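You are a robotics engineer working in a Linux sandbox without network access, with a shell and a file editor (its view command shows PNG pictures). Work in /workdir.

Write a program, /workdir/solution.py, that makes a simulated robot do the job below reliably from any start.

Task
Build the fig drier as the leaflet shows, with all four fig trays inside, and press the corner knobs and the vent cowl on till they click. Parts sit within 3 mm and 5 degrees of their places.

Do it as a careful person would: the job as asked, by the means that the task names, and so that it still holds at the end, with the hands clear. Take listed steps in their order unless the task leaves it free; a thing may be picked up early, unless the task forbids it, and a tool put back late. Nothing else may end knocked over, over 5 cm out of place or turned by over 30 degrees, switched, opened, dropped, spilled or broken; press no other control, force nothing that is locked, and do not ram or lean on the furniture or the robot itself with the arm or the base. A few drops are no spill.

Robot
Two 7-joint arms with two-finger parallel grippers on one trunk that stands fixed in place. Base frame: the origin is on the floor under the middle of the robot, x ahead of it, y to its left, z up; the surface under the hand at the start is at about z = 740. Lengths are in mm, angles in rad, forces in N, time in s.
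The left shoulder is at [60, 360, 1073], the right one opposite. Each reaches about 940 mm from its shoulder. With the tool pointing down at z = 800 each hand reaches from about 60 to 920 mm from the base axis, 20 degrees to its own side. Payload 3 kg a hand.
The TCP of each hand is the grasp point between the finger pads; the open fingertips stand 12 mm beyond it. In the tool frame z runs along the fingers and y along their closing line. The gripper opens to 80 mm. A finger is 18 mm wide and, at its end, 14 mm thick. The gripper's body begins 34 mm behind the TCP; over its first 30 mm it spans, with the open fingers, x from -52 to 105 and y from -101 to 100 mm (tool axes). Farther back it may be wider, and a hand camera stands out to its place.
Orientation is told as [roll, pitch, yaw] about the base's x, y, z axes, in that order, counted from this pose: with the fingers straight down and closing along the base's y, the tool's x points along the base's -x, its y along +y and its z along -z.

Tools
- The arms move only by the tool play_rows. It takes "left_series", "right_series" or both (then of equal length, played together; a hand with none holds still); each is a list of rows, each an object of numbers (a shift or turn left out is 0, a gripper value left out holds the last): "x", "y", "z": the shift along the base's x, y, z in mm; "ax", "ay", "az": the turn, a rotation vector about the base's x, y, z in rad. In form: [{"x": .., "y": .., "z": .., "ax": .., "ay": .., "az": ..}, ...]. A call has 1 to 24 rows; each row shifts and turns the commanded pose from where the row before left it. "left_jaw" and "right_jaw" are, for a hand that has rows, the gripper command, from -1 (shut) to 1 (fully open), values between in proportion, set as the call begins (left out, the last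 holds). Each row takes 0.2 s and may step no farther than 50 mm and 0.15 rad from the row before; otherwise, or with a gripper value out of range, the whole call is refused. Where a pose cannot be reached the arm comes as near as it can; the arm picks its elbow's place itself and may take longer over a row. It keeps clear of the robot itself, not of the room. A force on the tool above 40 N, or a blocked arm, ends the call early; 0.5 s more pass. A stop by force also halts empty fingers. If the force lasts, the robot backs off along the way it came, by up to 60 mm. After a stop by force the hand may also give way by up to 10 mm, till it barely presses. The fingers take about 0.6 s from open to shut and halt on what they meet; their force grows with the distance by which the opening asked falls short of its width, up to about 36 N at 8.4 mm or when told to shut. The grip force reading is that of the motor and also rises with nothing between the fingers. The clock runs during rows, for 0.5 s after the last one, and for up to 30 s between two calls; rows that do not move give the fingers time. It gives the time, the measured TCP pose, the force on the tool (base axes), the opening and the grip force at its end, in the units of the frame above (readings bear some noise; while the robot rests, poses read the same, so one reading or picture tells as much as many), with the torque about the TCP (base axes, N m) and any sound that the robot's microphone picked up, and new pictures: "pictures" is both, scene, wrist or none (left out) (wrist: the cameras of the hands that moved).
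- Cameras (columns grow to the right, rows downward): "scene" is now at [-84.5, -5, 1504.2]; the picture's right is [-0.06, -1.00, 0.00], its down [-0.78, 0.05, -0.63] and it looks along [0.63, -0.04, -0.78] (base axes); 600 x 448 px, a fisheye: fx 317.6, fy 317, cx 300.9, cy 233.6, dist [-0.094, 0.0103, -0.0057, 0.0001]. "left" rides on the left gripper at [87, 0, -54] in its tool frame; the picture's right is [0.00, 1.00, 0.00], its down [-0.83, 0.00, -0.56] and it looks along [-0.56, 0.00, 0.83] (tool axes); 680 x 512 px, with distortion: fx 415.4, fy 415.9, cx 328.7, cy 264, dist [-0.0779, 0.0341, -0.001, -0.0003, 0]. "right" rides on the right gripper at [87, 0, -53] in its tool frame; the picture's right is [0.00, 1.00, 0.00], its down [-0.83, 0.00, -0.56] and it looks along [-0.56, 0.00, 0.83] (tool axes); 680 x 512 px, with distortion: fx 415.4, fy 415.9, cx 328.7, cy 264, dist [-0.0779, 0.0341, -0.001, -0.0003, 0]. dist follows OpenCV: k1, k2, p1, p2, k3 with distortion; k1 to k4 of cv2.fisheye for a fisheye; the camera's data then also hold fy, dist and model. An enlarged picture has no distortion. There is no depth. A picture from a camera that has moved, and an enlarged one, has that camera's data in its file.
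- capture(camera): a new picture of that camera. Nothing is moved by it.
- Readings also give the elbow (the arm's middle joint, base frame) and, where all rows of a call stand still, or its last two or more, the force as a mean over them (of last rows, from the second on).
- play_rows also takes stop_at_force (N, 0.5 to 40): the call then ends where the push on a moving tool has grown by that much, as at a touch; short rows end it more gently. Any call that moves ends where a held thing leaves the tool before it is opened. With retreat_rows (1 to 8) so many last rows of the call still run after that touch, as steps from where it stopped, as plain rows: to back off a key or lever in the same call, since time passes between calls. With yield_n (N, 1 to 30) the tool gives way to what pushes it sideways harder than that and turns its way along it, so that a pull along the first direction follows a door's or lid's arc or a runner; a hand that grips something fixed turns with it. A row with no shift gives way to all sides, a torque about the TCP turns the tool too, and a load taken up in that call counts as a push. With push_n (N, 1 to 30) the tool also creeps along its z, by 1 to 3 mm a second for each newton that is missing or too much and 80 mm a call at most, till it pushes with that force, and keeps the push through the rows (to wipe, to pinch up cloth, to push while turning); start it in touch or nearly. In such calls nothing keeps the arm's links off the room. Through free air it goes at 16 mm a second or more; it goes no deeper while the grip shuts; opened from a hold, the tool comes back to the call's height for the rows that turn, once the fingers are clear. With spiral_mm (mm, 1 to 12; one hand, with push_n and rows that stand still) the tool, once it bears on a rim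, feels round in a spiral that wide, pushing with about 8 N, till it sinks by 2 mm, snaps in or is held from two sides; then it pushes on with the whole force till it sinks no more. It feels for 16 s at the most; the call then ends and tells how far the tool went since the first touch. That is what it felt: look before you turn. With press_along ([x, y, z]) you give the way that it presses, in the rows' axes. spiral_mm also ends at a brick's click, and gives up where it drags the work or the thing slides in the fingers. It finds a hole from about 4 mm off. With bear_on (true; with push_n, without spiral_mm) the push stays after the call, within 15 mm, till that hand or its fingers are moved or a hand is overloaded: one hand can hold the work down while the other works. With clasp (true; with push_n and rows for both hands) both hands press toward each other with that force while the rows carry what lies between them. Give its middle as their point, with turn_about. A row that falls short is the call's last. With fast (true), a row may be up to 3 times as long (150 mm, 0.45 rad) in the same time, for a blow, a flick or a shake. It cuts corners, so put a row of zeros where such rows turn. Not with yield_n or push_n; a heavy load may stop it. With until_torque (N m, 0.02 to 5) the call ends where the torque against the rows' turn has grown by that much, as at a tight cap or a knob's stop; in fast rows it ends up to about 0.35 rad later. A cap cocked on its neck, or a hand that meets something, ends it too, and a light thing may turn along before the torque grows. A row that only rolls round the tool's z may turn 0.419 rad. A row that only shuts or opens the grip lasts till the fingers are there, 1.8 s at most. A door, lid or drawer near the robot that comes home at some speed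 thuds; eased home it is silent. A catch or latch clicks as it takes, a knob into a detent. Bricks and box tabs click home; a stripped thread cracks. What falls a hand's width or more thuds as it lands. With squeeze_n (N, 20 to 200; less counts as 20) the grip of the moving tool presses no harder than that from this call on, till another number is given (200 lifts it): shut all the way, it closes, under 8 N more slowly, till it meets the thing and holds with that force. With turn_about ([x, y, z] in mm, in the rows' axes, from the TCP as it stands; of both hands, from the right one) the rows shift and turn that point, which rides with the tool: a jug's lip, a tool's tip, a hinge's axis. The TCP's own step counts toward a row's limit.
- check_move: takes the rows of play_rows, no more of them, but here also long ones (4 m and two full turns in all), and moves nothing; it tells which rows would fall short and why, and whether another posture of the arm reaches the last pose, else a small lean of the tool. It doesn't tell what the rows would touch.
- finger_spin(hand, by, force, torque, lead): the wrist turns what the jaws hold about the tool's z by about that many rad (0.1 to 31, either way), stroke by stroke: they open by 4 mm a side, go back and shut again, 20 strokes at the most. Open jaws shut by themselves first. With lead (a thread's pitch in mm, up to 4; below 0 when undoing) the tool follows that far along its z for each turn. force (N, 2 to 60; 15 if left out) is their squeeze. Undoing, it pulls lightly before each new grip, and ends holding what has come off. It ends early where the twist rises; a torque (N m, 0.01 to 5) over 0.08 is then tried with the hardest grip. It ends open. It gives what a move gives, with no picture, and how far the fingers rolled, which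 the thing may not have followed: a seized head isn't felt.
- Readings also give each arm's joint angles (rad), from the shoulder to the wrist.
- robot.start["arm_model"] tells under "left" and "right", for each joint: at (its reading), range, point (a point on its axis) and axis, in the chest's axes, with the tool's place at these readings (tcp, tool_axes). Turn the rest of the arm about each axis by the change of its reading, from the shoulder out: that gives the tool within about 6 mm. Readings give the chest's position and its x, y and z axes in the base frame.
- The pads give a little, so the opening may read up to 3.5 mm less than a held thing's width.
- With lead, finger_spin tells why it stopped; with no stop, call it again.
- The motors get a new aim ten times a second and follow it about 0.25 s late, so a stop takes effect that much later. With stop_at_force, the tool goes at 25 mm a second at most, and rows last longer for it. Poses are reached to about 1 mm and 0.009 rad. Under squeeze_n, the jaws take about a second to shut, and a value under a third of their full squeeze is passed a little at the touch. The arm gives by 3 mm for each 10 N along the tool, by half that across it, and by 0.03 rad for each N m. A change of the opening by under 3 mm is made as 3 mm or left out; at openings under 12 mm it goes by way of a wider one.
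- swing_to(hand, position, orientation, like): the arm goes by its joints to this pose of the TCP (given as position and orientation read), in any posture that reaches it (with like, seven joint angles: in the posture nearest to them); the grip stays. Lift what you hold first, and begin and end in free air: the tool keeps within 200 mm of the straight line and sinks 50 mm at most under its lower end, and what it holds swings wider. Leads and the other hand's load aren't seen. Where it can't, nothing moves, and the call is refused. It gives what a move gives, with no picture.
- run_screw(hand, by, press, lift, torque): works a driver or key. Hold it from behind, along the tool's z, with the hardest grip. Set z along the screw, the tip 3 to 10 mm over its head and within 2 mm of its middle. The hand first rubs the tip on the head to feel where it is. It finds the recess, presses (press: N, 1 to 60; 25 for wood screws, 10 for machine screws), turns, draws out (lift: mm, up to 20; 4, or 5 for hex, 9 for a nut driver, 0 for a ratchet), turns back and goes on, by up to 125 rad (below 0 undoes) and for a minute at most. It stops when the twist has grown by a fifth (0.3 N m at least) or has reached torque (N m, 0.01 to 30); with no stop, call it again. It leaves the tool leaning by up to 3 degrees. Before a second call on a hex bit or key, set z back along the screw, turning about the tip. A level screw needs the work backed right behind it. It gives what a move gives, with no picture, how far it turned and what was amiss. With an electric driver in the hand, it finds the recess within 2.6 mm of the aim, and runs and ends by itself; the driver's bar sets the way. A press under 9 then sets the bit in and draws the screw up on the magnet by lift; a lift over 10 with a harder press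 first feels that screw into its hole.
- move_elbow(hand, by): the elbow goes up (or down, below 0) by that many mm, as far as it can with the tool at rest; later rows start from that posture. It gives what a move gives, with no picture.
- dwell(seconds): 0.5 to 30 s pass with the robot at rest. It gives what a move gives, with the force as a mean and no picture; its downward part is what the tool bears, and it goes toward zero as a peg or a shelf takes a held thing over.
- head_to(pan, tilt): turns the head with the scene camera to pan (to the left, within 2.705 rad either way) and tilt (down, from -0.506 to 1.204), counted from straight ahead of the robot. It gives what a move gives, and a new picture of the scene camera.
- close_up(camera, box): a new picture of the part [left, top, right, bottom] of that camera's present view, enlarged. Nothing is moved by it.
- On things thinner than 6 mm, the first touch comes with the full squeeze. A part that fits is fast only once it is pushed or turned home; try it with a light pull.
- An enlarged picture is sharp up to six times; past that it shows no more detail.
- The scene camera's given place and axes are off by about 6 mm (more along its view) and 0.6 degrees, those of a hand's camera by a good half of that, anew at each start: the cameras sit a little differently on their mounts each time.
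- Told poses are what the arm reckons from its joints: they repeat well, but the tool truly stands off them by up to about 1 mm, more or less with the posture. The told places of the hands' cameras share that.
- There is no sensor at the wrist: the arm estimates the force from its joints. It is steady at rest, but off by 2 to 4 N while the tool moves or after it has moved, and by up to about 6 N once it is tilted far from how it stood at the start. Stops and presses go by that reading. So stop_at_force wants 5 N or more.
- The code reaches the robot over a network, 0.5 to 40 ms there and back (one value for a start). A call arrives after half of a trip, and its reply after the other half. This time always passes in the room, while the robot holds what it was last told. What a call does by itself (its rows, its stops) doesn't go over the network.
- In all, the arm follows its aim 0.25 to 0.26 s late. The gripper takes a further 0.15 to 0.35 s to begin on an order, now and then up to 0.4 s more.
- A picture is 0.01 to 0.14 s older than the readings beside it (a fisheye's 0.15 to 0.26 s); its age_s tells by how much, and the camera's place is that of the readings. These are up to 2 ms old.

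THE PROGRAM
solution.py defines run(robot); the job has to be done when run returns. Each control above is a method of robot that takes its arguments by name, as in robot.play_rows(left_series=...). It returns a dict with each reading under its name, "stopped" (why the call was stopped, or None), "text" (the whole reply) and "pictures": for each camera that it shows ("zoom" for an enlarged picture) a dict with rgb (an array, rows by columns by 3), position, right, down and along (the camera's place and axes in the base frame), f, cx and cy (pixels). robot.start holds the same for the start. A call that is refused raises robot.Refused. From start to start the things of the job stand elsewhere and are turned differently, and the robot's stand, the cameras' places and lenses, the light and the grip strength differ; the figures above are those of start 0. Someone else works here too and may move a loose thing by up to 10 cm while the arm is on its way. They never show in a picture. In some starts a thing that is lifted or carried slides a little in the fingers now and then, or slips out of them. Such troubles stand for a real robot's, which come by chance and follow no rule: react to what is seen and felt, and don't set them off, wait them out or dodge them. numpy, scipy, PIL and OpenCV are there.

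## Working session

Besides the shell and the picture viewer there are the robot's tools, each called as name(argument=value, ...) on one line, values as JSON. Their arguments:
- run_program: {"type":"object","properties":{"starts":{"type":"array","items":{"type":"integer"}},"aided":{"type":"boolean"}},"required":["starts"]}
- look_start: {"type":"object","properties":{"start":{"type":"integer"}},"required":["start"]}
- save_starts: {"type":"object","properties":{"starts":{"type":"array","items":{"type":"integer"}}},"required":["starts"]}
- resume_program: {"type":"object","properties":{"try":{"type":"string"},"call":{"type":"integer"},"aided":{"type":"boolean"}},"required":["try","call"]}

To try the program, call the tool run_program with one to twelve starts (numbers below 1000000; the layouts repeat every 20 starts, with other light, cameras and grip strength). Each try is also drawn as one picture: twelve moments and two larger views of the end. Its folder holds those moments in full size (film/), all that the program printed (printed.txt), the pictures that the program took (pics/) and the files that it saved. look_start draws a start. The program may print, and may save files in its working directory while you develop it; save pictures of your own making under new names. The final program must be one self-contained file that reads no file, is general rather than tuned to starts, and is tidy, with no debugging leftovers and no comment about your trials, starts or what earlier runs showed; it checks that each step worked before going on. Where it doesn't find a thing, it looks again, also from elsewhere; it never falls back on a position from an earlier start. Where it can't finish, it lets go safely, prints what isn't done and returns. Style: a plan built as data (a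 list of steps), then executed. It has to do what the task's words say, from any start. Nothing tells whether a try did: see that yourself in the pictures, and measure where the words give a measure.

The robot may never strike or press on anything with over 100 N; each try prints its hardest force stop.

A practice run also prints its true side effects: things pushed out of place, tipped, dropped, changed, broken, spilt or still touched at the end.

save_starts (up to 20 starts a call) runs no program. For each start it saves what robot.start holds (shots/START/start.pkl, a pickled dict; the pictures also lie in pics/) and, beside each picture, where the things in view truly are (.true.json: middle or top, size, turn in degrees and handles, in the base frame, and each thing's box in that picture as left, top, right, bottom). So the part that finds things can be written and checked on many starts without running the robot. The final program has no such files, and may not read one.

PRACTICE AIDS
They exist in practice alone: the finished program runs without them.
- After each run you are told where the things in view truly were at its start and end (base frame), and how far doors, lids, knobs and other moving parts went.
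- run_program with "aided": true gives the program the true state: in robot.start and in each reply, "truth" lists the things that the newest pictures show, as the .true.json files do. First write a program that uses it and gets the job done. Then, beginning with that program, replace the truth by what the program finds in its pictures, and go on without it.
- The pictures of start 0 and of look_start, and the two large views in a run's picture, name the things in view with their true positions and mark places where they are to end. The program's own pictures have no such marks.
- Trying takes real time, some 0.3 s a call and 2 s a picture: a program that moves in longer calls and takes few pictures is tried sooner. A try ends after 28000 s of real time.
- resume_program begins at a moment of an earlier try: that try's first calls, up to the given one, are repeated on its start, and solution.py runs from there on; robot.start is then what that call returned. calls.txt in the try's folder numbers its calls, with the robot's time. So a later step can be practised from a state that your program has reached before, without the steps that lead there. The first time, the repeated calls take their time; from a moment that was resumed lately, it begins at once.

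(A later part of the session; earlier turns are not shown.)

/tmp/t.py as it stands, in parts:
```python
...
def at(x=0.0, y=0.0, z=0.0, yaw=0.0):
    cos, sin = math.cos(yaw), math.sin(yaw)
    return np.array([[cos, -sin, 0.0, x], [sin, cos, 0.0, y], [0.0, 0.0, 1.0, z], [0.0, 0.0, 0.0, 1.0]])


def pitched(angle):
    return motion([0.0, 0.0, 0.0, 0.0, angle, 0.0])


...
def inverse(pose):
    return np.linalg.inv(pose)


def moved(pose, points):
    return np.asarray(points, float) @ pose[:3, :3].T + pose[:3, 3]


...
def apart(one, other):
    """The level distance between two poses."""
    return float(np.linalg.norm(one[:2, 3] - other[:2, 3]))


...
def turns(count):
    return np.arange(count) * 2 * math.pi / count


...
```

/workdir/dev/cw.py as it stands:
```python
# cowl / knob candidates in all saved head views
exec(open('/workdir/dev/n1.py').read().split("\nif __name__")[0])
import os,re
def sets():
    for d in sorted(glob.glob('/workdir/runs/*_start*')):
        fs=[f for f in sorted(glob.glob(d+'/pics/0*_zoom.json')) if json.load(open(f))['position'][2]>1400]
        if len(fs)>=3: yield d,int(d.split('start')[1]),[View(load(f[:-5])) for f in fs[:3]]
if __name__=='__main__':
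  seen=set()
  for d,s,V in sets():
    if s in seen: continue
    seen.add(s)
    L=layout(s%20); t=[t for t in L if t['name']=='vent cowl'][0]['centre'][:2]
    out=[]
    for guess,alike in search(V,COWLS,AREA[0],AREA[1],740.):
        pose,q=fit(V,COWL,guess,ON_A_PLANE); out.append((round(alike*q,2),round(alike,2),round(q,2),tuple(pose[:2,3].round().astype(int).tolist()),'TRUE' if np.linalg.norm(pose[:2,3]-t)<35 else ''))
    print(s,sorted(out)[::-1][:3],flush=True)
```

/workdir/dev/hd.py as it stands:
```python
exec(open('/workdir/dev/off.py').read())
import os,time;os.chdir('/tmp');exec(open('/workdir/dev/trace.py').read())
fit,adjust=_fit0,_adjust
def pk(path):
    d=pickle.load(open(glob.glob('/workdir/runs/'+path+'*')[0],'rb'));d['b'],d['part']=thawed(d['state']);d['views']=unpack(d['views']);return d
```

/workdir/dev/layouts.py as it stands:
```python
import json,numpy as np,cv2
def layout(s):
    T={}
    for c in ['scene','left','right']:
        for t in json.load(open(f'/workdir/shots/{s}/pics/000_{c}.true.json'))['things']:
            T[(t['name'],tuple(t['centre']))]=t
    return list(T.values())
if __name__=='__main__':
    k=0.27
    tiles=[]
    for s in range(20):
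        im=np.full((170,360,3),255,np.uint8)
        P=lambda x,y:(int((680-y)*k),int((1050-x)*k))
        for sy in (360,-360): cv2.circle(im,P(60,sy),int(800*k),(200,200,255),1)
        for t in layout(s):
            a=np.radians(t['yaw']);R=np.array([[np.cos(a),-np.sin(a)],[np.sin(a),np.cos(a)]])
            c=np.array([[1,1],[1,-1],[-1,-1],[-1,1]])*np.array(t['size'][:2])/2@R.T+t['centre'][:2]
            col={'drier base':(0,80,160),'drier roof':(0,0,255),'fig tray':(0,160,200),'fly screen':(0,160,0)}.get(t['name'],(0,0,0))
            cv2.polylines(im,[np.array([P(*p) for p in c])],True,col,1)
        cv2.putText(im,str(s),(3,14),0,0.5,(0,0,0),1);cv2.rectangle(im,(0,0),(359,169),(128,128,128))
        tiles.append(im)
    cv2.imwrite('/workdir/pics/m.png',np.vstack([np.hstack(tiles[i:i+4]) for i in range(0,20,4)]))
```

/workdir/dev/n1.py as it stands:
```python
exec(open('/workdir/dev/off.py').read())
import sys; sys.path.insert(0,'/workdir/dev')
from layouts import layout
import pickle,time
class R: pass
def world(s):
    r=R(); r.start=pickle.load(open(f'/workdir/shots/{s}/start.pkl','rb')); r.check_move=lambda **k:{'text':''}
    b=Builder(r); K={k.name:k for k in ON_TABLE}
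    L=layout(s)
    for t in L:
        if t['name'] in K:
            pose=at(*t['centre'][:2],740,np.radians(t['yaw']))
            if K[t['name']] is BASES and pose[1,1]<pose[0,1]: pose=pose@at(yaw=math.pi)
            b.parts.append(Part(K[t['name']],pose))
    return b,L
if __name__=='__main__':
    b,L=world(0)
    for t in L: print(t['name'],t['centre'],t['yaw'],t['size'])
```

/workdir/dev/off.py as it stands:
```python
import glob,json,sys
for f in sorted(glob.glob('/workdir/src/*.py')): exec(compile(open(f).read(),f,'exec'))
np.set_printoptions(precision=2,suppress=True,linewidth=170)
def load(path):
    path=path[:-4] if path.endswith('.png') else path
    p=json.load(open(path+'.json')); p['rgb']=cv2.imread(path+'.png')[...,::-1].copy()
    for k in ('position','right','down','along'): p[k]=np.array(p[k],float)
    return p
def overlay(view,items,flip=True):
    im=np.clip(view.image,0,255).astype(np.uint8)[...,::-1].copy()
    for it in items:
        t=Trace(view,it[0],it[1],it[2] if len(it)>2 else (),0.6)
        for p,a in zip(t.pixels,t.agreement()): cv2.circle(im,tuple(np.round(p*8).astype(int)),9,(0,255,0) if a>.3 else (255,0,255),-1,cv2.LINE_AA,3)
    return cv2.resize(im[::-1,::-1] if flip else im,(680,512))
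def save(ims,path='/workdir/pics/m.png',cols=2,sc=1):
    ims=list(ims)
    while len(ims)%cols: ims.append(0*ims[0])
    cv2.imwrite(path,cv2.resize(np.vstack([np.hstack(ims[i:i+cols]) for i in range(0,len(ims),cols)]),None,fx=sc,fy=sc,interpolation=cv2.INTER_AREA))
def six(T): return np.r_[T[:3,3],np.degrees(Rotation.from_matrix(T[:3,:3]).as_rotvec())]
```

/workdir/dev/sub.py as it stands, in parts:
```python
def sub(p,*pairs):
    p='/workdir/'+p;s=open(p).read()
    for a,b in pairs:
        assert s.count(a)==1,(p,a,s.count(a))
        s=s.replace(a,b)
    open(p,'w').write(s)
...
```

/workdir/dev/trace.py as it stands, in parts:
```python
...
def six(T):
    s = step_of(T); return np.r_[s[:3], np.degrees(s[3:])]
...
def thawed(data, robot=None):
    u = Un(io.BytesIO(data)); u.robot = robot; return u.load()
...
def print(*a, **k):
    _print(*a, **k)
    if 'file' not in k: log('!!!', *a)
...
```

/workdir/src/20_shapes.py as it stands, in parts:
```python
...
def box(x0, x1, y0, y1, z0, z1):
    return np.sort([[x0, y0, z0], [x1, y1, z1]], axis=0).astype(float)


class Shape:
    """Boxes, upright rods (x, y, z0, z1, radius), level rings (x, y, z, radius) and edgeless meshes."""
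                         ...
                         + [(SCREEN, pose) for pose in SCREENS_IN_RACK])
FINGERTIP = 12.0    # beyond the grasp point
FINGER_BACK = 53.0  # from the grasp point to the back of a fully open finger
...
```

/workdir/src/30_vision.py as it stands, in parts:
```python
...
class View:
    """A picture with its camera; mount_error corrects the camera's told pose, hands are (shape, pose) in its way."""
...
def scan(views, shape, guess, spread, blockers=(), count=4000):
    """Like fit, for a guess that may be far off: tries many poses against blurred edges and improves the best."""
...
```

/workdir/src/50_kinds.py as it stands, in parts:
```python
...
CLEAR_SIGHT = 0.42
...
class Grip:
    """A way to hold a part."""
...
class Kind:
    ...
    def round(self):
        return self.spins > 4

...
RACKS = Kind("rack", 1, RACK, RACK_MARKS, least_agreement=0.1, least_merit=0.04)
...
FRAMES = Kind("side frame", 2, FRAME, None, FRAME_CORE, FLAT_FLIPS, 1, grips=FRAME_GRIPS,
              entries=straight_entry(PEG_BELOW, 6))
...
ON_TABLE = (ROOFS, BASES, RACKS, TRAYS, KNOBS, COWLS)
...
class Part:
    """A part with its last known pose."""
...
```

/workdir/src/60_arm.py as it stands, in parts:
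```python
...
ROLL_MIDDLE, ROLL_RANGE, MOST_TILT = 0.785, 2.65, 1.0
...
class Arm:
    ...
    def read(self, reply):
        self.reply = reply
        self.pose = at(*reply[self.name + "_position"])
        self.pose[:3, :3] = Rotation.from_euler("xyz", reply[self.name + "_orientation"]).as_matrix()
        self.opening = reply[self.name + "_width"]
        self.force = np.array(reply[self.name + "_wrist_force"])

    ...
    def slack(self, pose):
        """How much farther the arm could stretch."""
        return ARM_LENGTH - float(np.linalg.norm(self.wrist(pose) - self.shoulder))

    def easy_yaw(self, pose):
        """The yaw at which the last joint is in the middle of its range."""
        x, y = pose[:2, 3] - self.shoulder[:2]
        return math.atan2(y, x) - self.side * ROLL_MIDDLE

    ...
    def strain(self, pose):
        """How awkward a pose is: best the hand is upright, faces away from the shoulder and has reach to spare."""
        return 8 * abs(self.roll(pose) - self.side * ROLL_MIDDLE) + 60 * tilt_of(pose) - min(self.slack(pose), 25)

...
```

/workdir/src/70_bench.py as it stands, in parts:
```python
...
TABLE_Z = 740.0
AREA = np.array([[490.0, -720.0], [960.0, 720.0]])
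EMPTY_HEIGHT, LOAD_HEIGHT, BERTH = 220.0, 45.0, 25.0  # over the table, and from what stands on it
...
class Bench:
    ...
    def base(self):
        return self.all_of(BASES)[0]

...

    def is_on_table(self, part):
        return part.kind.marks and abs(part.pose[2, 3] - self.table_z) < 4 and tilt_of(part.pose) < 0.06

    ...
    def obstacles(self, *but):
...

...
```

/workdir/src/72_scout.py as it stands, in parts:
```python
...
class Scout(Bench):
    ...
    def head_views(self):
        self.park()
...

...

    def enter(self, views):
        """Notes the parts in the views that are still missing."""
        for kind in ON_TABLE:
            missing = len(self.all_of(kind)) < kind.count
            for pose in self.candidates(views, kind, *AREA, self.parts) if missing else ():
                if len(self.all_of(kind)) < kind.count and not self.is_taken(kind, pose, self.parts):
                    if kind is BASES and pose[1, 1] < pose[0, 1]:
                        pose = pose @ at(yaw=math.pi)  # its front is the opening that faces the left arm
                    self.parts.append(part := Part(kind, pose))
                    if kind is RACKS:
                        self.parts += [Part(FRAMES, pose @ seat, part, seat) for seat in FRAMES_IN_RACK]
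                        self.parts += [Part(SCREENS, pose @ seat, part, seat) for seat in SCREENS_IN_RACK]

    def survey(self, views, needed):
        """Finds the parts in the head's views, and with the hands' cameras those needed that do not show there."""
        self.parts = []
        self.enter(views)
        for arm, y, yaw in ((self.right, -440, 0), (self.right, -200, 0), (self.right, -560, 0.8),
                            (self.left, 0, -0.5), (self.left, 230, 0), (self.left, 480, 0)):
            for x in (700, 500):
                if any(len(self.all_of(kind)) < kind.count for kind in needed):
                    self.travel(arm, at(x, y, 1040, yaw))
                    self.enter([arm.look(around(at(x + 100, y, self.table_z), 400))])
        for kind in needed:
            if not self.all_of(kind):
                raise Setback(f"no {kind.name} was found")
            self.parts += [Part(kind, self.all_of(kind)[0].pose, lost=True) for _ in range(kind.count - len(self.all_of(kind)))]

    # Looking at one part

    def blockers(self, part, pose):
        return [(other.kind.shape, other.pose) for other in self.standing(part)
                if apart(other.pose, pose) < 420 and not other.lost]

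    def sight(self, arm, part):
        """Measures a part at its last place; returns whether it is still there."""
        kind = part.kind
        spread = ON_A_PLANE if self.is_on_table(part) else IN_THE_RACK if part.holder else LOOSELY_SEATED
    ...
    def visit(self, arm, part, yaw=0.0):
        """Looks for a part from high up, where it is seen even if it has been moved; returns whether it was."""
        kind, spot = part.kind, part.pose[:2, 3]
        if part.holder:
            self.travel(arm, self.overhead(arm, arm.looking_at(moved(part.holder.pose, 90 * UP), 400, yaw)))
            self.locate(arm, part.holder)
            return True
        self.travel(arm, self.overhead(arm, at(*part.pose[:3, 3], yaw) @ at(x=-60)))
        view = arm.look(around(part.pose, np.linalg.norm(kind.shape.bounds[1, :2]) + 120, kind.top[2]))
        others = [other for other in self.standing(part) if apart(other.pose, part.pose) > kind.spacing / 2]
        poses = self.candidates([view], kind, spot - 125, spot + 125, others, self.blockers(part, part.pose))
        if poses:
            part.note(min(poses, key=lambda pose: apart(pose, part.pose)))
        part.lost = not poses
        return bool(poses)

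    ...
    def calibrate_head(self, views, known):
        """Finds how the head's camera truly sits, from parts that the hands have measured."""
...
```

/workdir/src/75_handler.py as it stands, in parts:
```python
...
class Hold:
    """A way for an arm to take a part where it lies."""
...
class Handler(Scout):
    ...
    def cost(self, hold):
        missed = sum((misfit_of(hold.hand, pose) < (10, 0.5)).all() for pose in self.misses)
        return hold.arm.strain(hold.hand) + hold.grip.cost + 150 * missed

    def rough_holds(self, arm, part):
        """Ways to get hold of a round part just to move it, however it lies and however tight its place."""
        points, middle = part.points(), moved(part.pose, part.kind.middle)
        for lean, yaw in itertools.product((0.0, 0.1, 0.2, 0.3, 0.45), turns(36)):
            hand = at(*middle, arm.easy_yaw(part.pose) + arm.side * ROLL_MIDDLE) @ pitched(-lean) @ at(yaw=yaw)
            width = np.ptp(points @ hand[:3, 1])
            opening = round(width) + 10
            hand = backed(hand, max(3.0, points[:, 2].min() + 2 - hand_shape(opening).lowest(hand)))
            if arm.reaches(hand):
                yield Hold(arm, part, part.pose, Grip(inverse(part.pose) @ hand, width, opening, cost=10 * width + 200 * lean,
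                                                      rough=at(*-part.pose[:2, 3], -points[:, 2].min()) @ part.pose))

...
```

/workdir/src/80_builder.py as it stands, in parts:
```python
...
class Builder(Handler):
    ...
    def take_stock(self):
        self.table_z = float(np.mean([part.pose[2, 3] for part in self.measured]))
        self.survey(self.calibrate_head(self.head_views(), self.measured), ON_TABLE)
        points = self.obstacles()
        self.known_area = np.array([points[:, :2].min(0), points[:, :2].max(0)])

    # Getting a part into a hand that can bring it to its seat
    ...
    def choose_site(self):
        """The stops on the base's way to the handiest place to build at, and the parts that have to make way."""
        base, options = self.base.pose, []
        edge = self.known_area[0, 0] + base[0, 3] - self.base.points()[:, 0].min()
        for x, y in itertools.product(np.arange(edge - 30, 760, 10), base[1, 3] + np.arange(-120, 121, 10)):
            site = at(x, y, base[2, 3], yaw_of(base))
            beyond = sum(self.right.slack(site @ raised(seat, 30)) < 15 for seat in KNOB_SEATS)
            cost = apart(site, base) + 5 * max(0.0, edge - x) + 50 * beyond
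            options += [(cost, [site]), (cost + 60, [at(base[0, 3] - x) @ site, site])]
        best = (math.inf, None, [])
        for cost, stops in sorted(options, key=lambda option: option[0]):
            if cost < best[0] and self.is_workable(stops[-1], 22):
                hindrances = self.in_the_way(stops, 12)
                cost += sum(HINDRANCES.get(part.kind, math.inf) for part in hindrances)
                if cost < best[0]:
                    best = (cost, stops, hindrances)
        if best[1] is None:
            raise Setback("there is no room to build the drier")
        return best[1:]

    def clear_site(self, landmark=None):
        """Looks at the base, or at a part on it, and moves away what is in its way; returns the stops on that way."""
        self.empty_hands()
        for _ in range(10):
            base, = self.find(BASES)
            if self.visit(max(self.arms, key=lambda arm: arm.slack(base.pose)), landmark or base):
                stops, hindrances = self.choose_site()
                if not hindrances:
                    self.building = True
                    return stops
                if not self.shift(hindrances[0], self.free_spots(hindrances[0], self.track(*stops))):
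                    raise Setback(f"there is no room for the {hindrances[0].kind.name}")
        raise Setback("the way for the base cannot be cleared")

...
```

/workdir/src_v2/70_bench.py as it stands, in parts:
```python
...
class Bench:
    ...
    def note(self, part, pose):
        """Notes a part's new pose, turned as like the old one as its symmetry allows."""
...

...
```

```bash
cd /workdir && cat > /tmp/a.py <<'EOF'
exec(open('/workdir/dev/cw.py').read().split("\nif __name__")[0])
seen=set(); ims=[]
W,D=650,700
TABLE=Shape(boxes=[box(0,D,-W,W,-25,0)],step=8.0)
for d,s,V in sets():
    if s in seen: continue
    seen.add(s); t=time.time()
    pose,q=scan(V,TABLE,at(500,0,740),np.array((20,70,3,.002,.002,.01)))
    print(s,six(pose),'%.2f'%q,'%.1fs'%(time.time()-t),flush=True)
    if len(ims)<12: ims+=[overlay(v,[(TABLE,pose)],False) for v in V[::2]]
save(ims,cols=4,sc=.55)
EOF
python3 /tmp/a.py; python3 - <<'EOF'
import sys; sys.path.insert(0,'/workdir/dev')
from layouts import layout
import numpy as np,collections
D=collections.defaultdict(list)
for s in range(20):
    for t in layout(s): D[t['name']].append([*t['centre'][:2],t['yaw']])
for k,v in D.items():
    v=np.array(v); print(k,len(v),v.min(0),v.max(0),np.round(v[:,:2].mean(0)), sorted(np.round((v[:,2]+45)%90-45).astype(int).tolist())[::max(1,len(v)//10)] )
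EOF
```

```text
0 [504.7   -8.2  741.71  -0.17  -0.24  -0.18] 0.38 1.1s
1 [532.88 -35.16 736.33   0.23  -0.12  -0.06] 0.59 1.4s
10 [498.07  83.28 745.47  -0.45   0.11   0.22] 0.54 1.4s
12 [526.7   -3.63 739.48   0.2    0.16   0.5 ] 0.58 1.4s
17 [495.91 114.04 745.41   0.23   0.11   0.66] 0.48 1.5s
9 [514.79  13.78 748.52   0.17   0.12  -0.52] 0.48 1.5s
2 [514.59 -79.09 747.47  -0.2    0.44  -0.8 ] 0.34 1.2s
3 [528.77   5.92 746.77  -0.01  -0.46  -0.73] 0.49 1.2s
4 [536.96 -44.51 739.49  -0.15  -0.39  -0.18] 0.52 1.1s
5 [517.16  11.   735.23  -0.01  -0.03   0.27] 0.47 1.1s
6 [523.55 104.33 738.76  -0.25   0.29  -0.36] 0.49 1.1s
7 [497.1   63.96 754.47  -0.31   0.26  -0.19] 0.55 1.1s
8 [515.81   1.25 729.63   0.24   0.78   0.25] 0.44 1.1s
11 [509.94 109.25 733.94   0.     0.62   0.13] 0.50 1.1s
13 [513.5   48.49 736.39  -0.22  -0.15   0.09] 0.53 1.1s
14 [480.06  62.89 748.71   0.09  -0.     1.01] 0.47 1.1s
15 [503.54  48.41 741.27  -0.23   0.07  -0.28] 0.41 1.2s
16 [506.82 108.87 745.61  -0.44  -0.02  -0.3 ] 0.50 1.2s
drier base 20 [ 651.  -79. -175.] [865. 110. 180.] [764.  19.] [-8, -4, -1, -1, -1, 0, 1, 2, 3, 5]
side frame 40 [ 835. -384.  -90.] [835. -86.  90.] [ 835. -235.] [0, 0, 0, 0, 0, 0, 0, 0, 0, 0]
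fly screen 40 [ 835. -330.    0.] [ 835. -130.    0.] [ 835. -230.] [0, 0, 0, 0, 0, 0, 0, 0, 0, 0]
fig tray 80 [ 586.  -31. -177.] [877. 595. 177.] [724. 342.] [-43, -28, -17, -9, -4, 1, 4, 7, 16, 23]
drier roof 20 [ 616. -297.  -94.] [ 650. -128.  -79.] [ 633. -218.] [-4, -4, -2, -1, 0, 0, 1, 2, 3, 8]
corner knob 77 [ 522. -603. -177.] [927.  56. 180.] [ 672. -375.] [-45, -40, -34, -22, -11, -1, 3, 15, 25, 33, 39]
vent cowl 20 [ 564. -574. -135.] [ 891. -312.  177.] [ 712. -432.] [-45, -36, -32, -24, -18, -3, 8, 19, 33, 40]
```

View /workdir/pics/m.png

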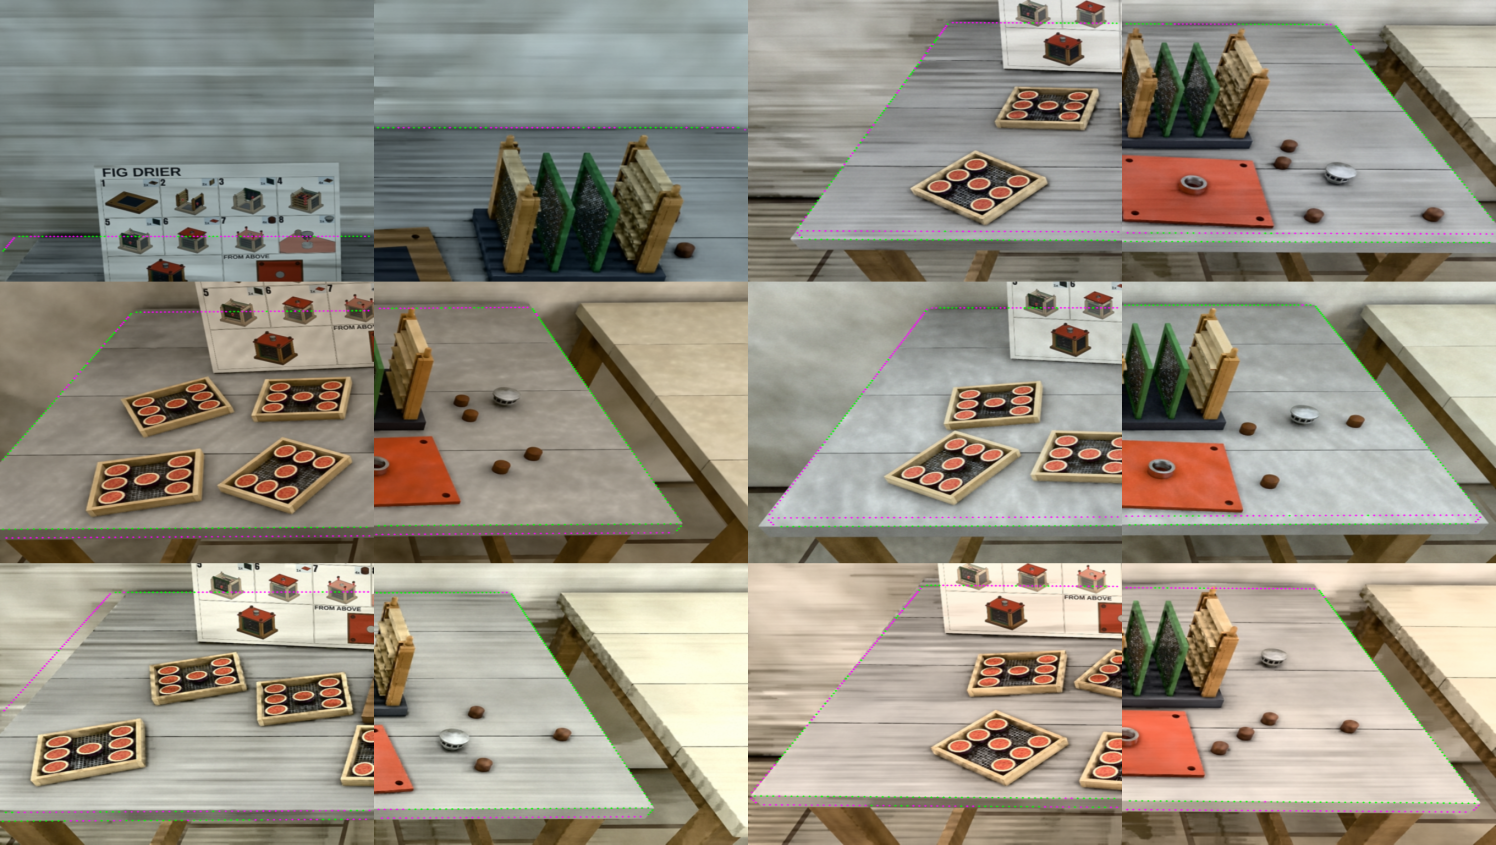

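```bash
cd /workdir && cat > /tmp/a.py <<'EOF'
exec(open('/workdir/dev/hd.py').read())
import os
ims=[]
for d in sorted(glob.glob('/workdir/runs/0[23]*_start*')):
    if not os.path.exists(d+'/state04.pkl'): continue
    fs=[f for f in sorted(glob.glob(d+'/pics/0*_zoom.json')) if json.load(open(f))['position'][2]>1400]
    if len(fs)<6: continue
    try: b,n,c=thawed(open(d+'/state04.pkl','rb').read())
    except Exception as e: continue
    V=[View(load(f[:-5]),b.head_error) for f in fs[3:6]]
    print(d[-11:],end=' ')
    for W,T in ((650,30),(650,25),(645,30)):
        TABLE=Shape(boxes=[box(0,700,-W,W,-T,0)],step=8.0)
        pose,q=scan(V,TABLE,at(500,0,b.table_z),np.array((10,70,.7,.002,.002,.003)))
        print(six(pose)[[0,1,2,5]].round(1),'%.2f'%q,end=' | ')
    print(b.known_area.round().ravel(),flush=True)
EOF
python3 /tmp/a.py
```

```text
022_start10 [510.7 100.3 740.1  -0.2] 0.71 | [511.3  99.8 739.6  -0.1] 0.50 | [514.5  90.1 734.9  -0. ] 0.65 | [ 537. -419.  929.  629.]
022_start11 [510.9 100.4 739.4   0.2] 0.66 | [507.2 100.8 739.    0.2] 0.53 | [509.9  96.8 740.7   0.2] 0.59 | [ 536. -451.  945.  688.]
022_start12 [512.1   1.  739.9  -0.1] 0.73 | [531.6   0.8 739.7  -0.1] 0.64 | [507.6   1.5 745.8  -0.1] 0.71 | [ 529. -574.  918.  516.]
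022_start13 [511.8  51.5 737.5  -0.1] 0.71 | [512.1  51.  737.2  -0. ] 0.55 | [506.2  54.9 745.1  -0.3] 0.65 | [ 530. -497.  928.  587.]
/022_start2 [509.2 -48.2 739.3   0. ] 0.71 | [508.2 -46.7 738.7   0.1] 0.43 | [511.4 -58.8 736.3   0.2] 0.64 | [ 512. -591.  929.  521.]
/022_start9 [510.8   0.1 740.    0.2] 0.71 | [509.6   4.3 740.2   0.2] 0.43 | [511.4 -53.5 739.1   0.3] 0.60 | [ 519. -543.  975.  450.]
026_start13 [512.   52.2 737.9  -0.1] 0.72 | [512.4  51.6 737.6  -0.1] 0.50 | [510.8  50.1 739.5  -0.2] 0.65 | [ 530. -497.  929.  587.]
028_start10 [511.4  99.1 740.4  -0.1] 0.71 | [529.9  -0.6 741.4  -0.1] 0.51 | [512.8  94.6 738.6  -0.3] 0.62 | [ 537. -419.  930.  628.]
028_start12 [511.9   1.4 739.4  -0.1] 0.71 | [531.3   0.7 739.3  -0.1] 0.63 | [507.4   0.8 745.4  -0.1] 0.74 | [ 529. -574.  930.  515.]
028_start14 [511.7 -17.3 740.8  -0.2] 0.62 | [529.8 -44.8 741.9   0. ] 0.52 | [511.   49.5 741.5  -0.1] 0.72 | [ 527. -458.  932.  556.]
/028_start2 [509.2 -48.3 739.4   0. ] 0.71 | [508.1 -45.8 739.    0.1] 0.44 | [504.8 -42.1 745.3  -0.4] 0.68 | [ 511. -591.  929.  521.]
/028_start9 [509.7 -40.7 741.8  -0.1] 0.59 | [509.1   3.8 742.7   0.1] 0.47 | [509.3  -2.  742.2   0.1] 0.62 | [ 519. -544.  975.  451.]
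033_start10 [510.1 100.1 740.3  -0.3] 0.71 | [509.9 101.  740.9  -0.3] 0.48 | [510.7  94.1 739.5  -0.2] 0.64 | [ 539. -418.  926.  629.]
033_start12 [511.9   0.8 739.6  -0.1] 0.73 | [531.4   0.7 739.5  -0.1] 0.63 | [509.8   2.6 742.3  -0.2] 0.70 | [ 529. -574.  980.  516.]
033_start15 [512.2  50.6 739.5  -0. ] 0.72 | [512.4  51.  739.5  -0. ] 0.53 | [507.6  49.4 745.6   0. ] 0.69 | [ 532. -502.  939.  643.]
033_start16 [512.6 100.9 738.   -0.1] 0.68 | [509.5  98.5 742.5   0.1] 0.42 | [508.6 101.  743.7  -0.3] 0.65 | [ 524. -377.  929.  643.]
/033_start9 [510.6  -0.  740.6   0.2] 0.72 | [510.7   0.9 740.7   0.1] 0.54 | [511.1 -45.6 740.   -0.2] 0.59 | [ 519. -543.  975.  451.]
```

```bash
cd /workdir && python3 - <<'EOF'
import sys; sys.path.insert(0,'/workdir/dev')
from layouts import layout
import numpy as np,collections
np.set_printoptions(linewidth=200,suppress=True)
D=collections.defaultdict(list)
for s in range(20):
    L=layout(s); c=np.mean([t['centre'][1] for t in L if t['name']=='fly screen'])+255
    D['c'].append([0,c,0])
    for t in L: D[t['name']].append([t['centre'][0],t['centre'][1]-c,t['yaw']])
for k,v in D.items():
    v=np.array(v); print(k,len(v),'x',np.percentile(v[:,0],[0,10,50,90,100]).round(),'y',np.percentile(v[:,1],[0,10,50,90,100]).round())
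print(np.array(D['c'])[:,1]); print(np.array(D['drier base']).T)
EOF
cat src/10_geometry.py | sed -n 14,103p | grep -A3 "^def" | grep -v "^--" | head -90; sed -n 125,207p src/40_finding.py
```

```text
c 20 x [0. 0. 0. 0. 0.] y [-50. -50.  25. 100. 100.]
drier base 20 x [651. 695. 778. 813. 865.] y [-41. -26.  -1.   7.  24.]
side frame 40 x [835. 835. 835. 835. 835.] y [-334. -334. -260. -186. -186.]
fly screen 40 x [835. 835. 835. 835. 835.] y [-280. -280. -255. -230. -230.]
fig tray 80 x [586. 609. 666. 845. 877.] y [-31. 191. 305. 457. 508.]
drier roof 20 x [616. 621. 634. 648. 650.] y [-285. -270. -240. -228. -199.]
corner knob 77 x [522. 554. 657. 813. 927.] y [-596. -537. -427. -145.   34.]
vent cowl 20 x [564. 622. 669. 846. 891.] y [-524. -505. -453. -410. -384.]
[-50. -50. -50.   0. -50.   0. 100.  50.   0.   0. 100. 100.   0.  50.  50.  50. 100. 100.  50. -50.]
[[ 759.  789.  748.  716.  813.  709.  651.  786.  802.  865.  791.  779.  792.  767.  777.  771.  698.  814.  793.  669.]
 [ -15.  -29.  -25.  -26.   24.    5.   -8.   -1.  -10.  -41.   10.   -1.   -1.   -1.   -6.   -1.    0.    7.    0.   -5.]
 [   7.    0.    2.  179.  -87.  -95.  -89.  172.  -91.   -1.   -4.  -87.  -91.  -86.  179.  -89. -175.  -91.  180.  -90.]]
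def motion(step):
    """The pose of a shift and a rotation vector."""
    result = np.eye(4)
    result[:3, :3] = Rotation.from_rotvec(step[3:6]).as_matrix()
def step_of(pose):
    """The shift and the rotation vector of a pose."""
    return np.r_[pose[:3, 3], Rotation.from_matrix(pose[:3, :3]).as_rotvec()]

def at(x=0.0, y=0.0, z=0.0, yaw=0.0):
    cos, sin = math.cos(yaw), math.sin(yaw)
    return np.array([[cos, -sin, 0.0, x], [sin, cos, 0.0, y], [0.0, 0.0, 1.0, z], [0.0, 0.0, 0.0, 1.0]])

def pitched(angle):
    return motion([0.0, 0.0, 0.0, 0.0, angle, 0.0])


def rolled(angle):
    return motion([0.0, 0.0, 0.0, angle, 0.0, 0.0])


def raised(pose, height):
    return at(z=height) @ pose


def backed(pose, distance):
    """The pose shifted along its own z."""
    return pose @ at(z=distance)

def inverse(pose):
    return np.linalg.inv(pose)


def moved(pose, points):
    return np.asarray(points, float) @ pose[:3, :3].T + pose[:3, 3]


def yaw_of(pose):
    """The turn about z that is left when the pose is set upright the shortest way."""
    return math.atan2(pose[1, 0] - pose[0, 1], pose[0, 0] + pose[1, 1])

def tilt_of(pose):
    return math.acos(max(-1.0, min(1.0, pose[2, 2])))


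def upright(pose, z=None):
    return at(pose[0, 3], pose[1, 3], pose[2, 3] if z is None else z, yaw_of(pose))


def wrapped(angle, period=2 * math.pi):
    return (angle + period / 2) % period - period / 2


def apart(one, other):
    """The level distance between two poses."""
    return float(np.linalg.norm(one[:2, 3] - other[:2, 3]))

def misfit_of(pose, goal):
    """The distance and the angle between two poses."""
    step = step_of(inverse(goal) @ pose)
    return np.linalg.norm(step.reshape(2, 3), axis=1)
def turns(count):
    return np.arange(count) * 2 * math.pi / count


def circle(radius, z, count=8):
    return [(radius * math.cos(turn), radius * math.sin(turn), z) for turn in turns(count)]


def both(*values):
    """Every combination of signs of the values."""
    return list(itertools.product(*[(value, -value) for value in values]))

COWL_CORE = [("metal", ball(9, 19)), ("not metal", ball(36, 19))]


def evidence(views, blockers, names, low, high):
    """For each of these colours, a grid between two corners of how well all the views show it in each cell."""
    grid = np.mgrid[tuple(map(slice, low, high, [CELL] * 3))].astype(np.float32)
    points = grid.reshape(3, -1).T
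    sums, seen = {name: np.zeros(len(points)) for name in names}, np.zeros(len(points))
    for view in views:
        columns, rows = np.mgrid[1:view.size[0]:3, 1:view.size[1]:3]
        rays = np.c_[(np.c_[columns.ravel(), rows.ravel()] - view.centre) / view.focal, np.ones(rows.size)]
        known = view.depth(blockers, moved(view.pose, rays), 1.0).reshape(rows.shape)
        pixels = view.pixels(points)
        shown = np.flatnonzero(view.inside(pixels))
        column, row = pixels[shown].round().astype(int).T
        behind = known[column // 3, row // 3] - moved(inverse(view.pose), points[shown])[:, 2]
        for name, total in sums.items():
            value = view.tones[name][row, column] * np.where(np.isfinite(behind), 0.6, 1.0)
            total[shown] += (behind > 0) * np.log((value + 0.1) / 0.5)
        seen[shown] += behind > 0
    return {name: ((0.5 * np.exp(total / len(views)) - 0.1) * np.minimum(seen / 2, 1)).reshape(grid.shape[1:])
            for name, total in sums.items()}


class Hunt:
    """Looks between two corners for poses in which a kind's body fills what has its colours in all the views."""

    def __init__(self, views, blockers, kind, low, high):
        self.kind, self.low, self.random = kind, low, np.random.default_rng(0)
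        self.grids = evidence(views, blockers, {name.removeprefix("not ") for name, _ in kind.core}, low, high)

    def jolted(self, poses, shift, turn):
        steps = self.random.normal(size=(2, len(poses), 3))
        poses = poses.copy()
        poses[:, :3, 3] += shift * steps[0]
        poses[:, :3, :3] = Rotation.from_rotvec(turn * steps[1] * (not self.kind.round)).as_matrix() @ poses[:, :3, :3]
        return poses

    def seeds(self, count=40000):
        """Poses of the body's middle, turned at random, that have one of its points in a likely cell."""
        name, points = self.kind.core[0]
        grid, choice = self.grids[name], self.random.choice
        poses = choice([at(yaw=yaw) @ flip for yaw in turns(24) for flip in self.kind.flips], count)
        poses = self.jolted(poses, 0.0, self.random.uniform(0, 1, (count, 1)) ** 2)
        weights = grid.ravel() ** 4 + 1e-9
        cells = np.transpose(np.unravel_index(choice(grid.size, count, p=weights / weights.sum()), grid.shape))
        offsets = poses[:, :3, :3] @ (choice(points, count) - self.kind.middle)[..., None]
        poses[:, :3, 3] = self.low + CELL * cells - offsets[..., 0]
        return poses

    def merits(self, grids, poses):
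        product = 1.0
        for name, points in self.kind.core:
            places = poses[:, :3, :3] @ (points - self.kind.middle).T + poses[:, :3, 3:] - self.low[:, None]
            values = ndimage.map_coordinates(grids[name.removeprefix("not ")], places.swapaxes(0, 1) / CELL, order=1)
            product = product * (1 - values if name.startswith("not ") else values).mean(1)
        return product

    def climb(self, poses, blur, most):
        """Improves the best few poses, in different places, step by step."""
        grids = {name: ndimage.gaussian_filter(grid, blur) for name, grid in self.grids.items()}
        merits = self.merits(grids, poses)
        order = np.argsort(-merits)
        keep = order[np.sort(np.unique(poses[order, :3, 3] // (CELL * blur), axis=0, return_index=True)[1])[:most]]
        poses, merits = poses[keep], merits[keep]
        for size in np.geomspace(5 * blur, blur, 60):
            trials = self.jolted(poses, size, size / 80)
            gains = self.merits(grids, trials) - merits
            poses, merits = np.where(gains[:, None, None] > 0, trials, poses), merits + np.maximum(gains, 0)
        return poses, merits

    def guesses(self, count=3):
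        """The likeliest poses, each in another place."""
        poses = self.seeds()
        for blur, most in ((1.5, 800), (1.0, 200), (0.5, 60)):
            poses, merits = self.climb(poses, blur, most)
        for _ in range(count):
            if merits.max() > LEAST_LIKENESS:
                best = poses[merits.argmax()]
                merits = merits * (np.linalg.norm(poses[:, :3, 3] - best[:3, 3], axis=1) > 30)
                yield best @ at(*-self.kind.middle)
```

```bash
cd /workdir && cp -r src src_v3 && cat dev/sub.py && cat > /tmp/e.py <<'EOF'
exec(open('/workdir/dev/sub.py').read())
sub('/workdir/src/20_shapes.py',
("FINGERTIP = 12.0 ", "TABLE = Shape(boxes=[box(0, 700, -650, 650, -30, 0)], step=8.0)\nFINGERTIP = 12.0 "))
sub('/workdir/src/70_bench.py',
("AREA = np.array([[490.0, -720.0], [960.0, 720.0]])", "AREA = np.array([[505.0, -720.0], [940.0, 720.0]])  # where parts may lie; behind it stands the leaflet"),
('''    def is_on_table(self, part):''','''    def nearer_arm(self, part):
        return max(self.arms, key=lambda arm: arm.slack(part.pose))

    def is_on_table(self, part):'''))
sub('/workdir/src/72_scout.py',
('''    def enter(self, views):
        """Notes the parts in the views that are still missing."""
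        for kind in ON_TABLE:
''','''    def enter(self, views, kinds):
        """Notes the parts in the views that are still missing; a small one only if a close look bears it out."""
        for kind in kinds:
'''),
('''                    if kind is RACKS:
                        self.parts += [Part(FRAMES''','''                    if kind.round and not self.visit(self.nearer_arm(part), part):
                        self.parts.remove(part)
                    if kind is RACKS:
                        self.parts += [Part(FRAMES'''),
("        self.enter(views)\n","        self.enter(views, needed)\n"),
("self.table_z), 400))])","self.table_z), 400))], needed)"),
('''    # Looking at one part
''','''    def free_area(self, views):
        """The corners of the piece of the table on which things can be set down."""
        pose, agreement = fit(views, TABLE, at(AREA[0, 0] + 5, 0, self.table_z), (10, 100, 0.7, 0.002, 0.002, 0.003),
                              starts=[(0, y, 0, 0, 0, 0) for y in range(-160, 161, 10)])
        corners = moved(pose, [(8, 635, 0), (8, -635, 0)]) if agreement > 1.4 * CLEAR_SIGHT else np.zeros((0, 3))
        points = np.vstack([self.obstacles(), corners])[:, :2]
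        return np.array([points.min(0), np.minimum(points.max(0), AREA[1])])

    # Looking at one part
'''),
("            part.note(min(poses, key=lambda pose: apart(pose, part.pose)))","            part.note(poses[0] if kind.count == 1 else min(poses, key=lambda pose: apart(pose, part.pose)))"))
sub('/workdir/src/75_handler.py',
('''        return hold.arm.strain(hold.hand) + hold.grip.cost + 150 * missed''',
'''        behind = moved(hold.hand, [(0, 101, 34), (0, -101, 34), (-105, 0, 36)])[:, 0].max() - AREA[1, 0]
        return hold.arm.strain(hold.hand) + hold.grip.cost + 150 * missed + 5 * max(behind, 0.0)'''),
('''        for lean, yaw in itertools.product((0.0, 0.1, 0.2, 0.3, 0.45), turns(36)):
            hand = at(*middle, arm.easy_yaw(part.pose) + arm.side * ROLL_MIDDLE) @ pitched(-lean) @ at(yaw=yaw)
''','''        outward = at(*middle, arm.easy_yaw(part.pose) + arm.side * ROLL_MIDDLE)
        for lean, yaw, aside in itertools.product((0.0, 0.1, 0.2, 0.3, 0.45), turns(36), (0, 4, -4)):
            hand = outward @ pitched(-lean) @ at(yaw=yaw) @ at(x=aside)
'''),
('''                yield Hold(arm, part, part.pose, Grip(inverse(part.pose) @ hand, width, opening, cost=10 * width + 200 * lean,
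                                                      rough=at(*-part.pose[:2, 3], -points[:, 2].min()) @ part.pose))''',
'''                grip = Grip(inverse(part.pose) @ hand, width, opening, cost=10 * (width + abs(aside)) + 200 * lean,
                            rough=at(*-part.pose[:2, 3], -points[:, 2].min()) @ part.pose)
                yield Hold(arm, part, part.pose, grip)'''))
sub('/workdir/src/80_builder.py',
('''        self.survey(self.calibrate_head(self.head_views(), self.measured), ON_TABLE)
        points = self.obstacles()
        self.known_area = np.array([points[:, :2].min(0), points[:, :2].max(0)])
''','''        views = self.calibrate_head(self.head_views(), self.measured)
        self.survey(views, ON_TABLE)
        self.known_area = self.free_area(views)
'''),
("self.visit(max(self.arms, key=lambda arm: arm.slack(base.pose)), landmark or base)","self.visit(self.nearer_arm(base), landmark or base)"),
("np.arange(edge - 30, 760, 10)","np.arange(edge - 20, 760, 10)"))
EOF
python3 /tmp/e.py && cat > /tmp/a.py <<'EOF'
exec(open('/workdir/dev/hd.py').read())
import os
for d in sorted(glob.glob('/workdir/runs/0[23]*_start*')):
    if not os.path.exists(d+'/state04.pkl'): continue
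    fs=[f for f in sorted(glob.glob(d+'/pics/0*_zoom.json')) if json.load(open(f))['position'][2]>1400]
    if len(fs)<6: continue
    try: b,n,c=thawed(open(d+'/state04.pkl','rb').read())
    except Exception as e: continue
    V=[View(load(f[:-5]),b.head_error) for f in fs[3:6]]; t=time.time()
    print(d[-11:],b.free_area(V).round().ravel(),'%.1f'%(time.time()-t),flush=True)
EOF
python3 /tmp/a.py
```

```text
def sub(p,*pairs):
    p='/workdir/'+p;s=open(p).read()
    for a,b in pairs:
        assert s.count(a)==1,(p,a,s.count(a))
        s=s.replace(a,b)
    open(p,'w').write(s)
def between(p,a,b,new):
    p='/workdir/'+p;s=open(p).read();assert s.count(a)==1,(a,s.count(a));i=s.index(a);j=s.index(b,i) if b else len(s)
    open(p,'w').write(s[:i]+new+s[j:])
022_start10 [510.7 100.3 740.1  -0.2] 0.71 | [511.3  99.8 739.6  -0.1] 0.50 | [514.5  90.1 734.9  -0. ] 0.65 | [ 537. -419.  929.  629.]
022_start11 [510.9 100.4 739.4   0.2] 0.66 | [507.2 100.8 739.    0.2] 0.53 | [509.9  96.8 740.7   0.2] 0.59 | [ 536. -451.  945.  688.]
022_start12 [512.1   1.  739.9  -0.1] 0.73 | [531.6   0.8 739.7  -0.1] 0.64 | [507.6   1.5 745.8  -0.1] 0.71 | [ 529. -574.  918.  516.]
022_start13 [511.8  51.5 737.5  -0.1] 0.71 | [512.1  51.  737.2  -0. ] 0.55 | [506.2  54.9 745.1  -0.3] 0.65 | [ 530. -497.  928.  587.]
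/022_start2 [509.2 -48.2 739.3   0. ] 0.71 | [508.2 -46.7 738.7   0.1] 0.43 | [511.4 -58.8 736.3   0.2] 0.64 | [ 512. -591.  929.  521.]
/022_start9 [510.8   0.1 740.    0.2] 0.71 | [509.6   4.3 740.2   0.2] 0.43 | [511.4 -53.5 739.1   0.3] 0.60 | [ 519. -543.  975.  450.]
026_start13 [512.   52.2 737.9  -0.1] 0.72 | [512.4  51.6 737.6  -0.1] 0.50 | [510.8  50.1 739.5  -0.2] 0.65 | [ 530. -497.  929.  587.]
028_start10 [511.4  99.1 740.4  -0.1] 0.71 | [529.9  -0.6 741.4  -0.1] 0.51 | [512.8  94.6 738.6  -0.3] 0.62 | [ 537. -419.  930.  628.]
028_start12 [511.9   1.4 739.4  -0.1] 0.71 | [531.3   0.7 739.3  -0.1] 0.63 | [507.4   0.8 745.4  -0.1] 0.74 | [ 529. -574.  930.  515.]
028_start14 [511.7 -17.3 740.8  -0.2] 0.62 | [529.8 -44.8 741.9   0. ] 0.52 | [511.   49.5 741.5  -0.1] 0.72 | [ 527. -458.  932.  556.]
/028_start2 [509.2 -48.3 739.4   0. ] 0.71 | [508.1 -45.8 739.    0.1] 0.44 | [504.8 -42.1 745.3  -0.4] 0.68 | [ 511. -591.  929.  521.]
/028_start9 [509.7 -40.7 741.8  -0.1] 0.59 | [509.1   3.8 742.7   0.1] 0.47 | [509.3  -2.  742.2   0.1] 0.62 | [ 519. -544.  975.  451.]
033_start10 [510.1 100.1 740.3  -0.3] 0.71 | [509.9 101.  740.9  -0.3] 0.48 | [510.7  94.1 739.5  -0.2] 0.64 | [ 539. -418.  926.  629.]
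033_start12 [511.9   0.8 739.6  -0.1] 0.73 | [531.4   0.7 739.5  -0.1] 0.63 | [509.8   2.6 742.3  -0.2] 0.70 | [ 529. -574.  980.  516.]
033_start15 [512.2  50.6 739.5  -0. ] 0.72 | [512.4  51.  739.5  -0. ] 0.53 | [507.6  49.4 745.6   0. ] 0.69 | [ 532. -502.  939.  643.]
033_start16 [512.6 100.9 738.   -0.1] 0.68 | [509.5  98.5 742.5   0.1] 0.42 | [508.6 101.  743.7  -0.3] 0.65 | [ 524. -377.  929.  643.]
/033_start9 [510.6  -0.  740.6   0.2] 0.72 | [510.7   0.9 740.7   0.1] 0.54 | [511.1 -45.6 740.   -0.2] 0.59 | [ 519. -543.  975.  451.]Traceback (most recent call last):
  File "/tmp/e.py", line 2, in <module>
    sub('/workdir/src/20_shapes.py',
    ~~~^^^^^^^^^^^^^^^^^^^^^^^^^^^^^
    ("FINGERTIP = 12.0 ", "TABLE = Shape(boxes=[box(0, 700, -650, 650, -30, 0)], step=8.0)\nFINGERTIP = 12.0 "))
    ^^^^^^^^^^^^^^^^^^^^^^^^^^^^^^^^^^^^^^^^^^^^^^^^^^^^^^^^^^^^^^^^^^^^^^^^^^^^^^^^^^^^^^^^^^^^^^^^^^^^^^^^^^^^
  File "<string>", line 2, in sub
FileNotFoundError: [Errno 2] No such file or directory: '/workdir//workdir/src/20_shapes.py'
```

```bash
cd /workdir && sed -i "s#sub('/workdir/src#sub('src#" /tmp/e.py && python3 /tmp/e.py && cat > /tmp/a.py <<'EOF'
exec(open('/workdir/dev/hd.py').read())
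import os
for d in sorted(glob.glob('/workdir/runs/0[23]*_start*')):
    if not os.path.exists(d+'/state04.pkl'): continue
    fs=[f for f in sorted(glob.glob(d+'/pics/0*_zoom.json')) if json.load(open(f))['position'][2]>1400]
    if len(fs)<6: continue
    try: b,n,c=thawed(open(d+'/state04.pkl','rb').read())
    except Exception as e: continue
    V=[View(load(f[:-5]),b.head_error) for f in fs[3:6]]; t=time.time()
    print(d[-11:],b.free_area(V).round().ravel(),'%.1f'%(time.time()-t),flush=True)
EOF
python3 /tmp/a.py
```

```text
022_start10 [ 517. -535.  928.  720.] 1.0
022_start11 [ 517. -533.  940.  720.] 1.0
022_start12 [ 519. -634.  917.  636.] 0.9
022_start13 [ 519. -583.  927.  687.] 0.9
/022_start2 [ 512. -685.  928.  585.] 1.0
/022_start9 [ 517. -634.  940.  636.] 0.9
026_start13 [ 519. -583.  928.  687.] 1.0
028_start10 [ 517. -535.  929.  720.] 1.0
028_start12 [ 519. -634.  929.  636.] 1.0
028_start14 [ 520. -582.  931.  688.] 1.0
/028_start2 [ 511. -685.  928.  585.] 0.9
/028_start9 [ 516. -633.  940.  637.] 1.0
033_start10 [ 515. -535.  926.  720.] 0.9
033_start12 [ 519. -634.  940.  636.] 1.0
033_start15 [ 519. -584.  939.  686.] 0.9
033_start16 [ 517. -533.  929.  720.] 1.0
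/033_start9 [ 517. -634.  940.  636.] 1.0
```

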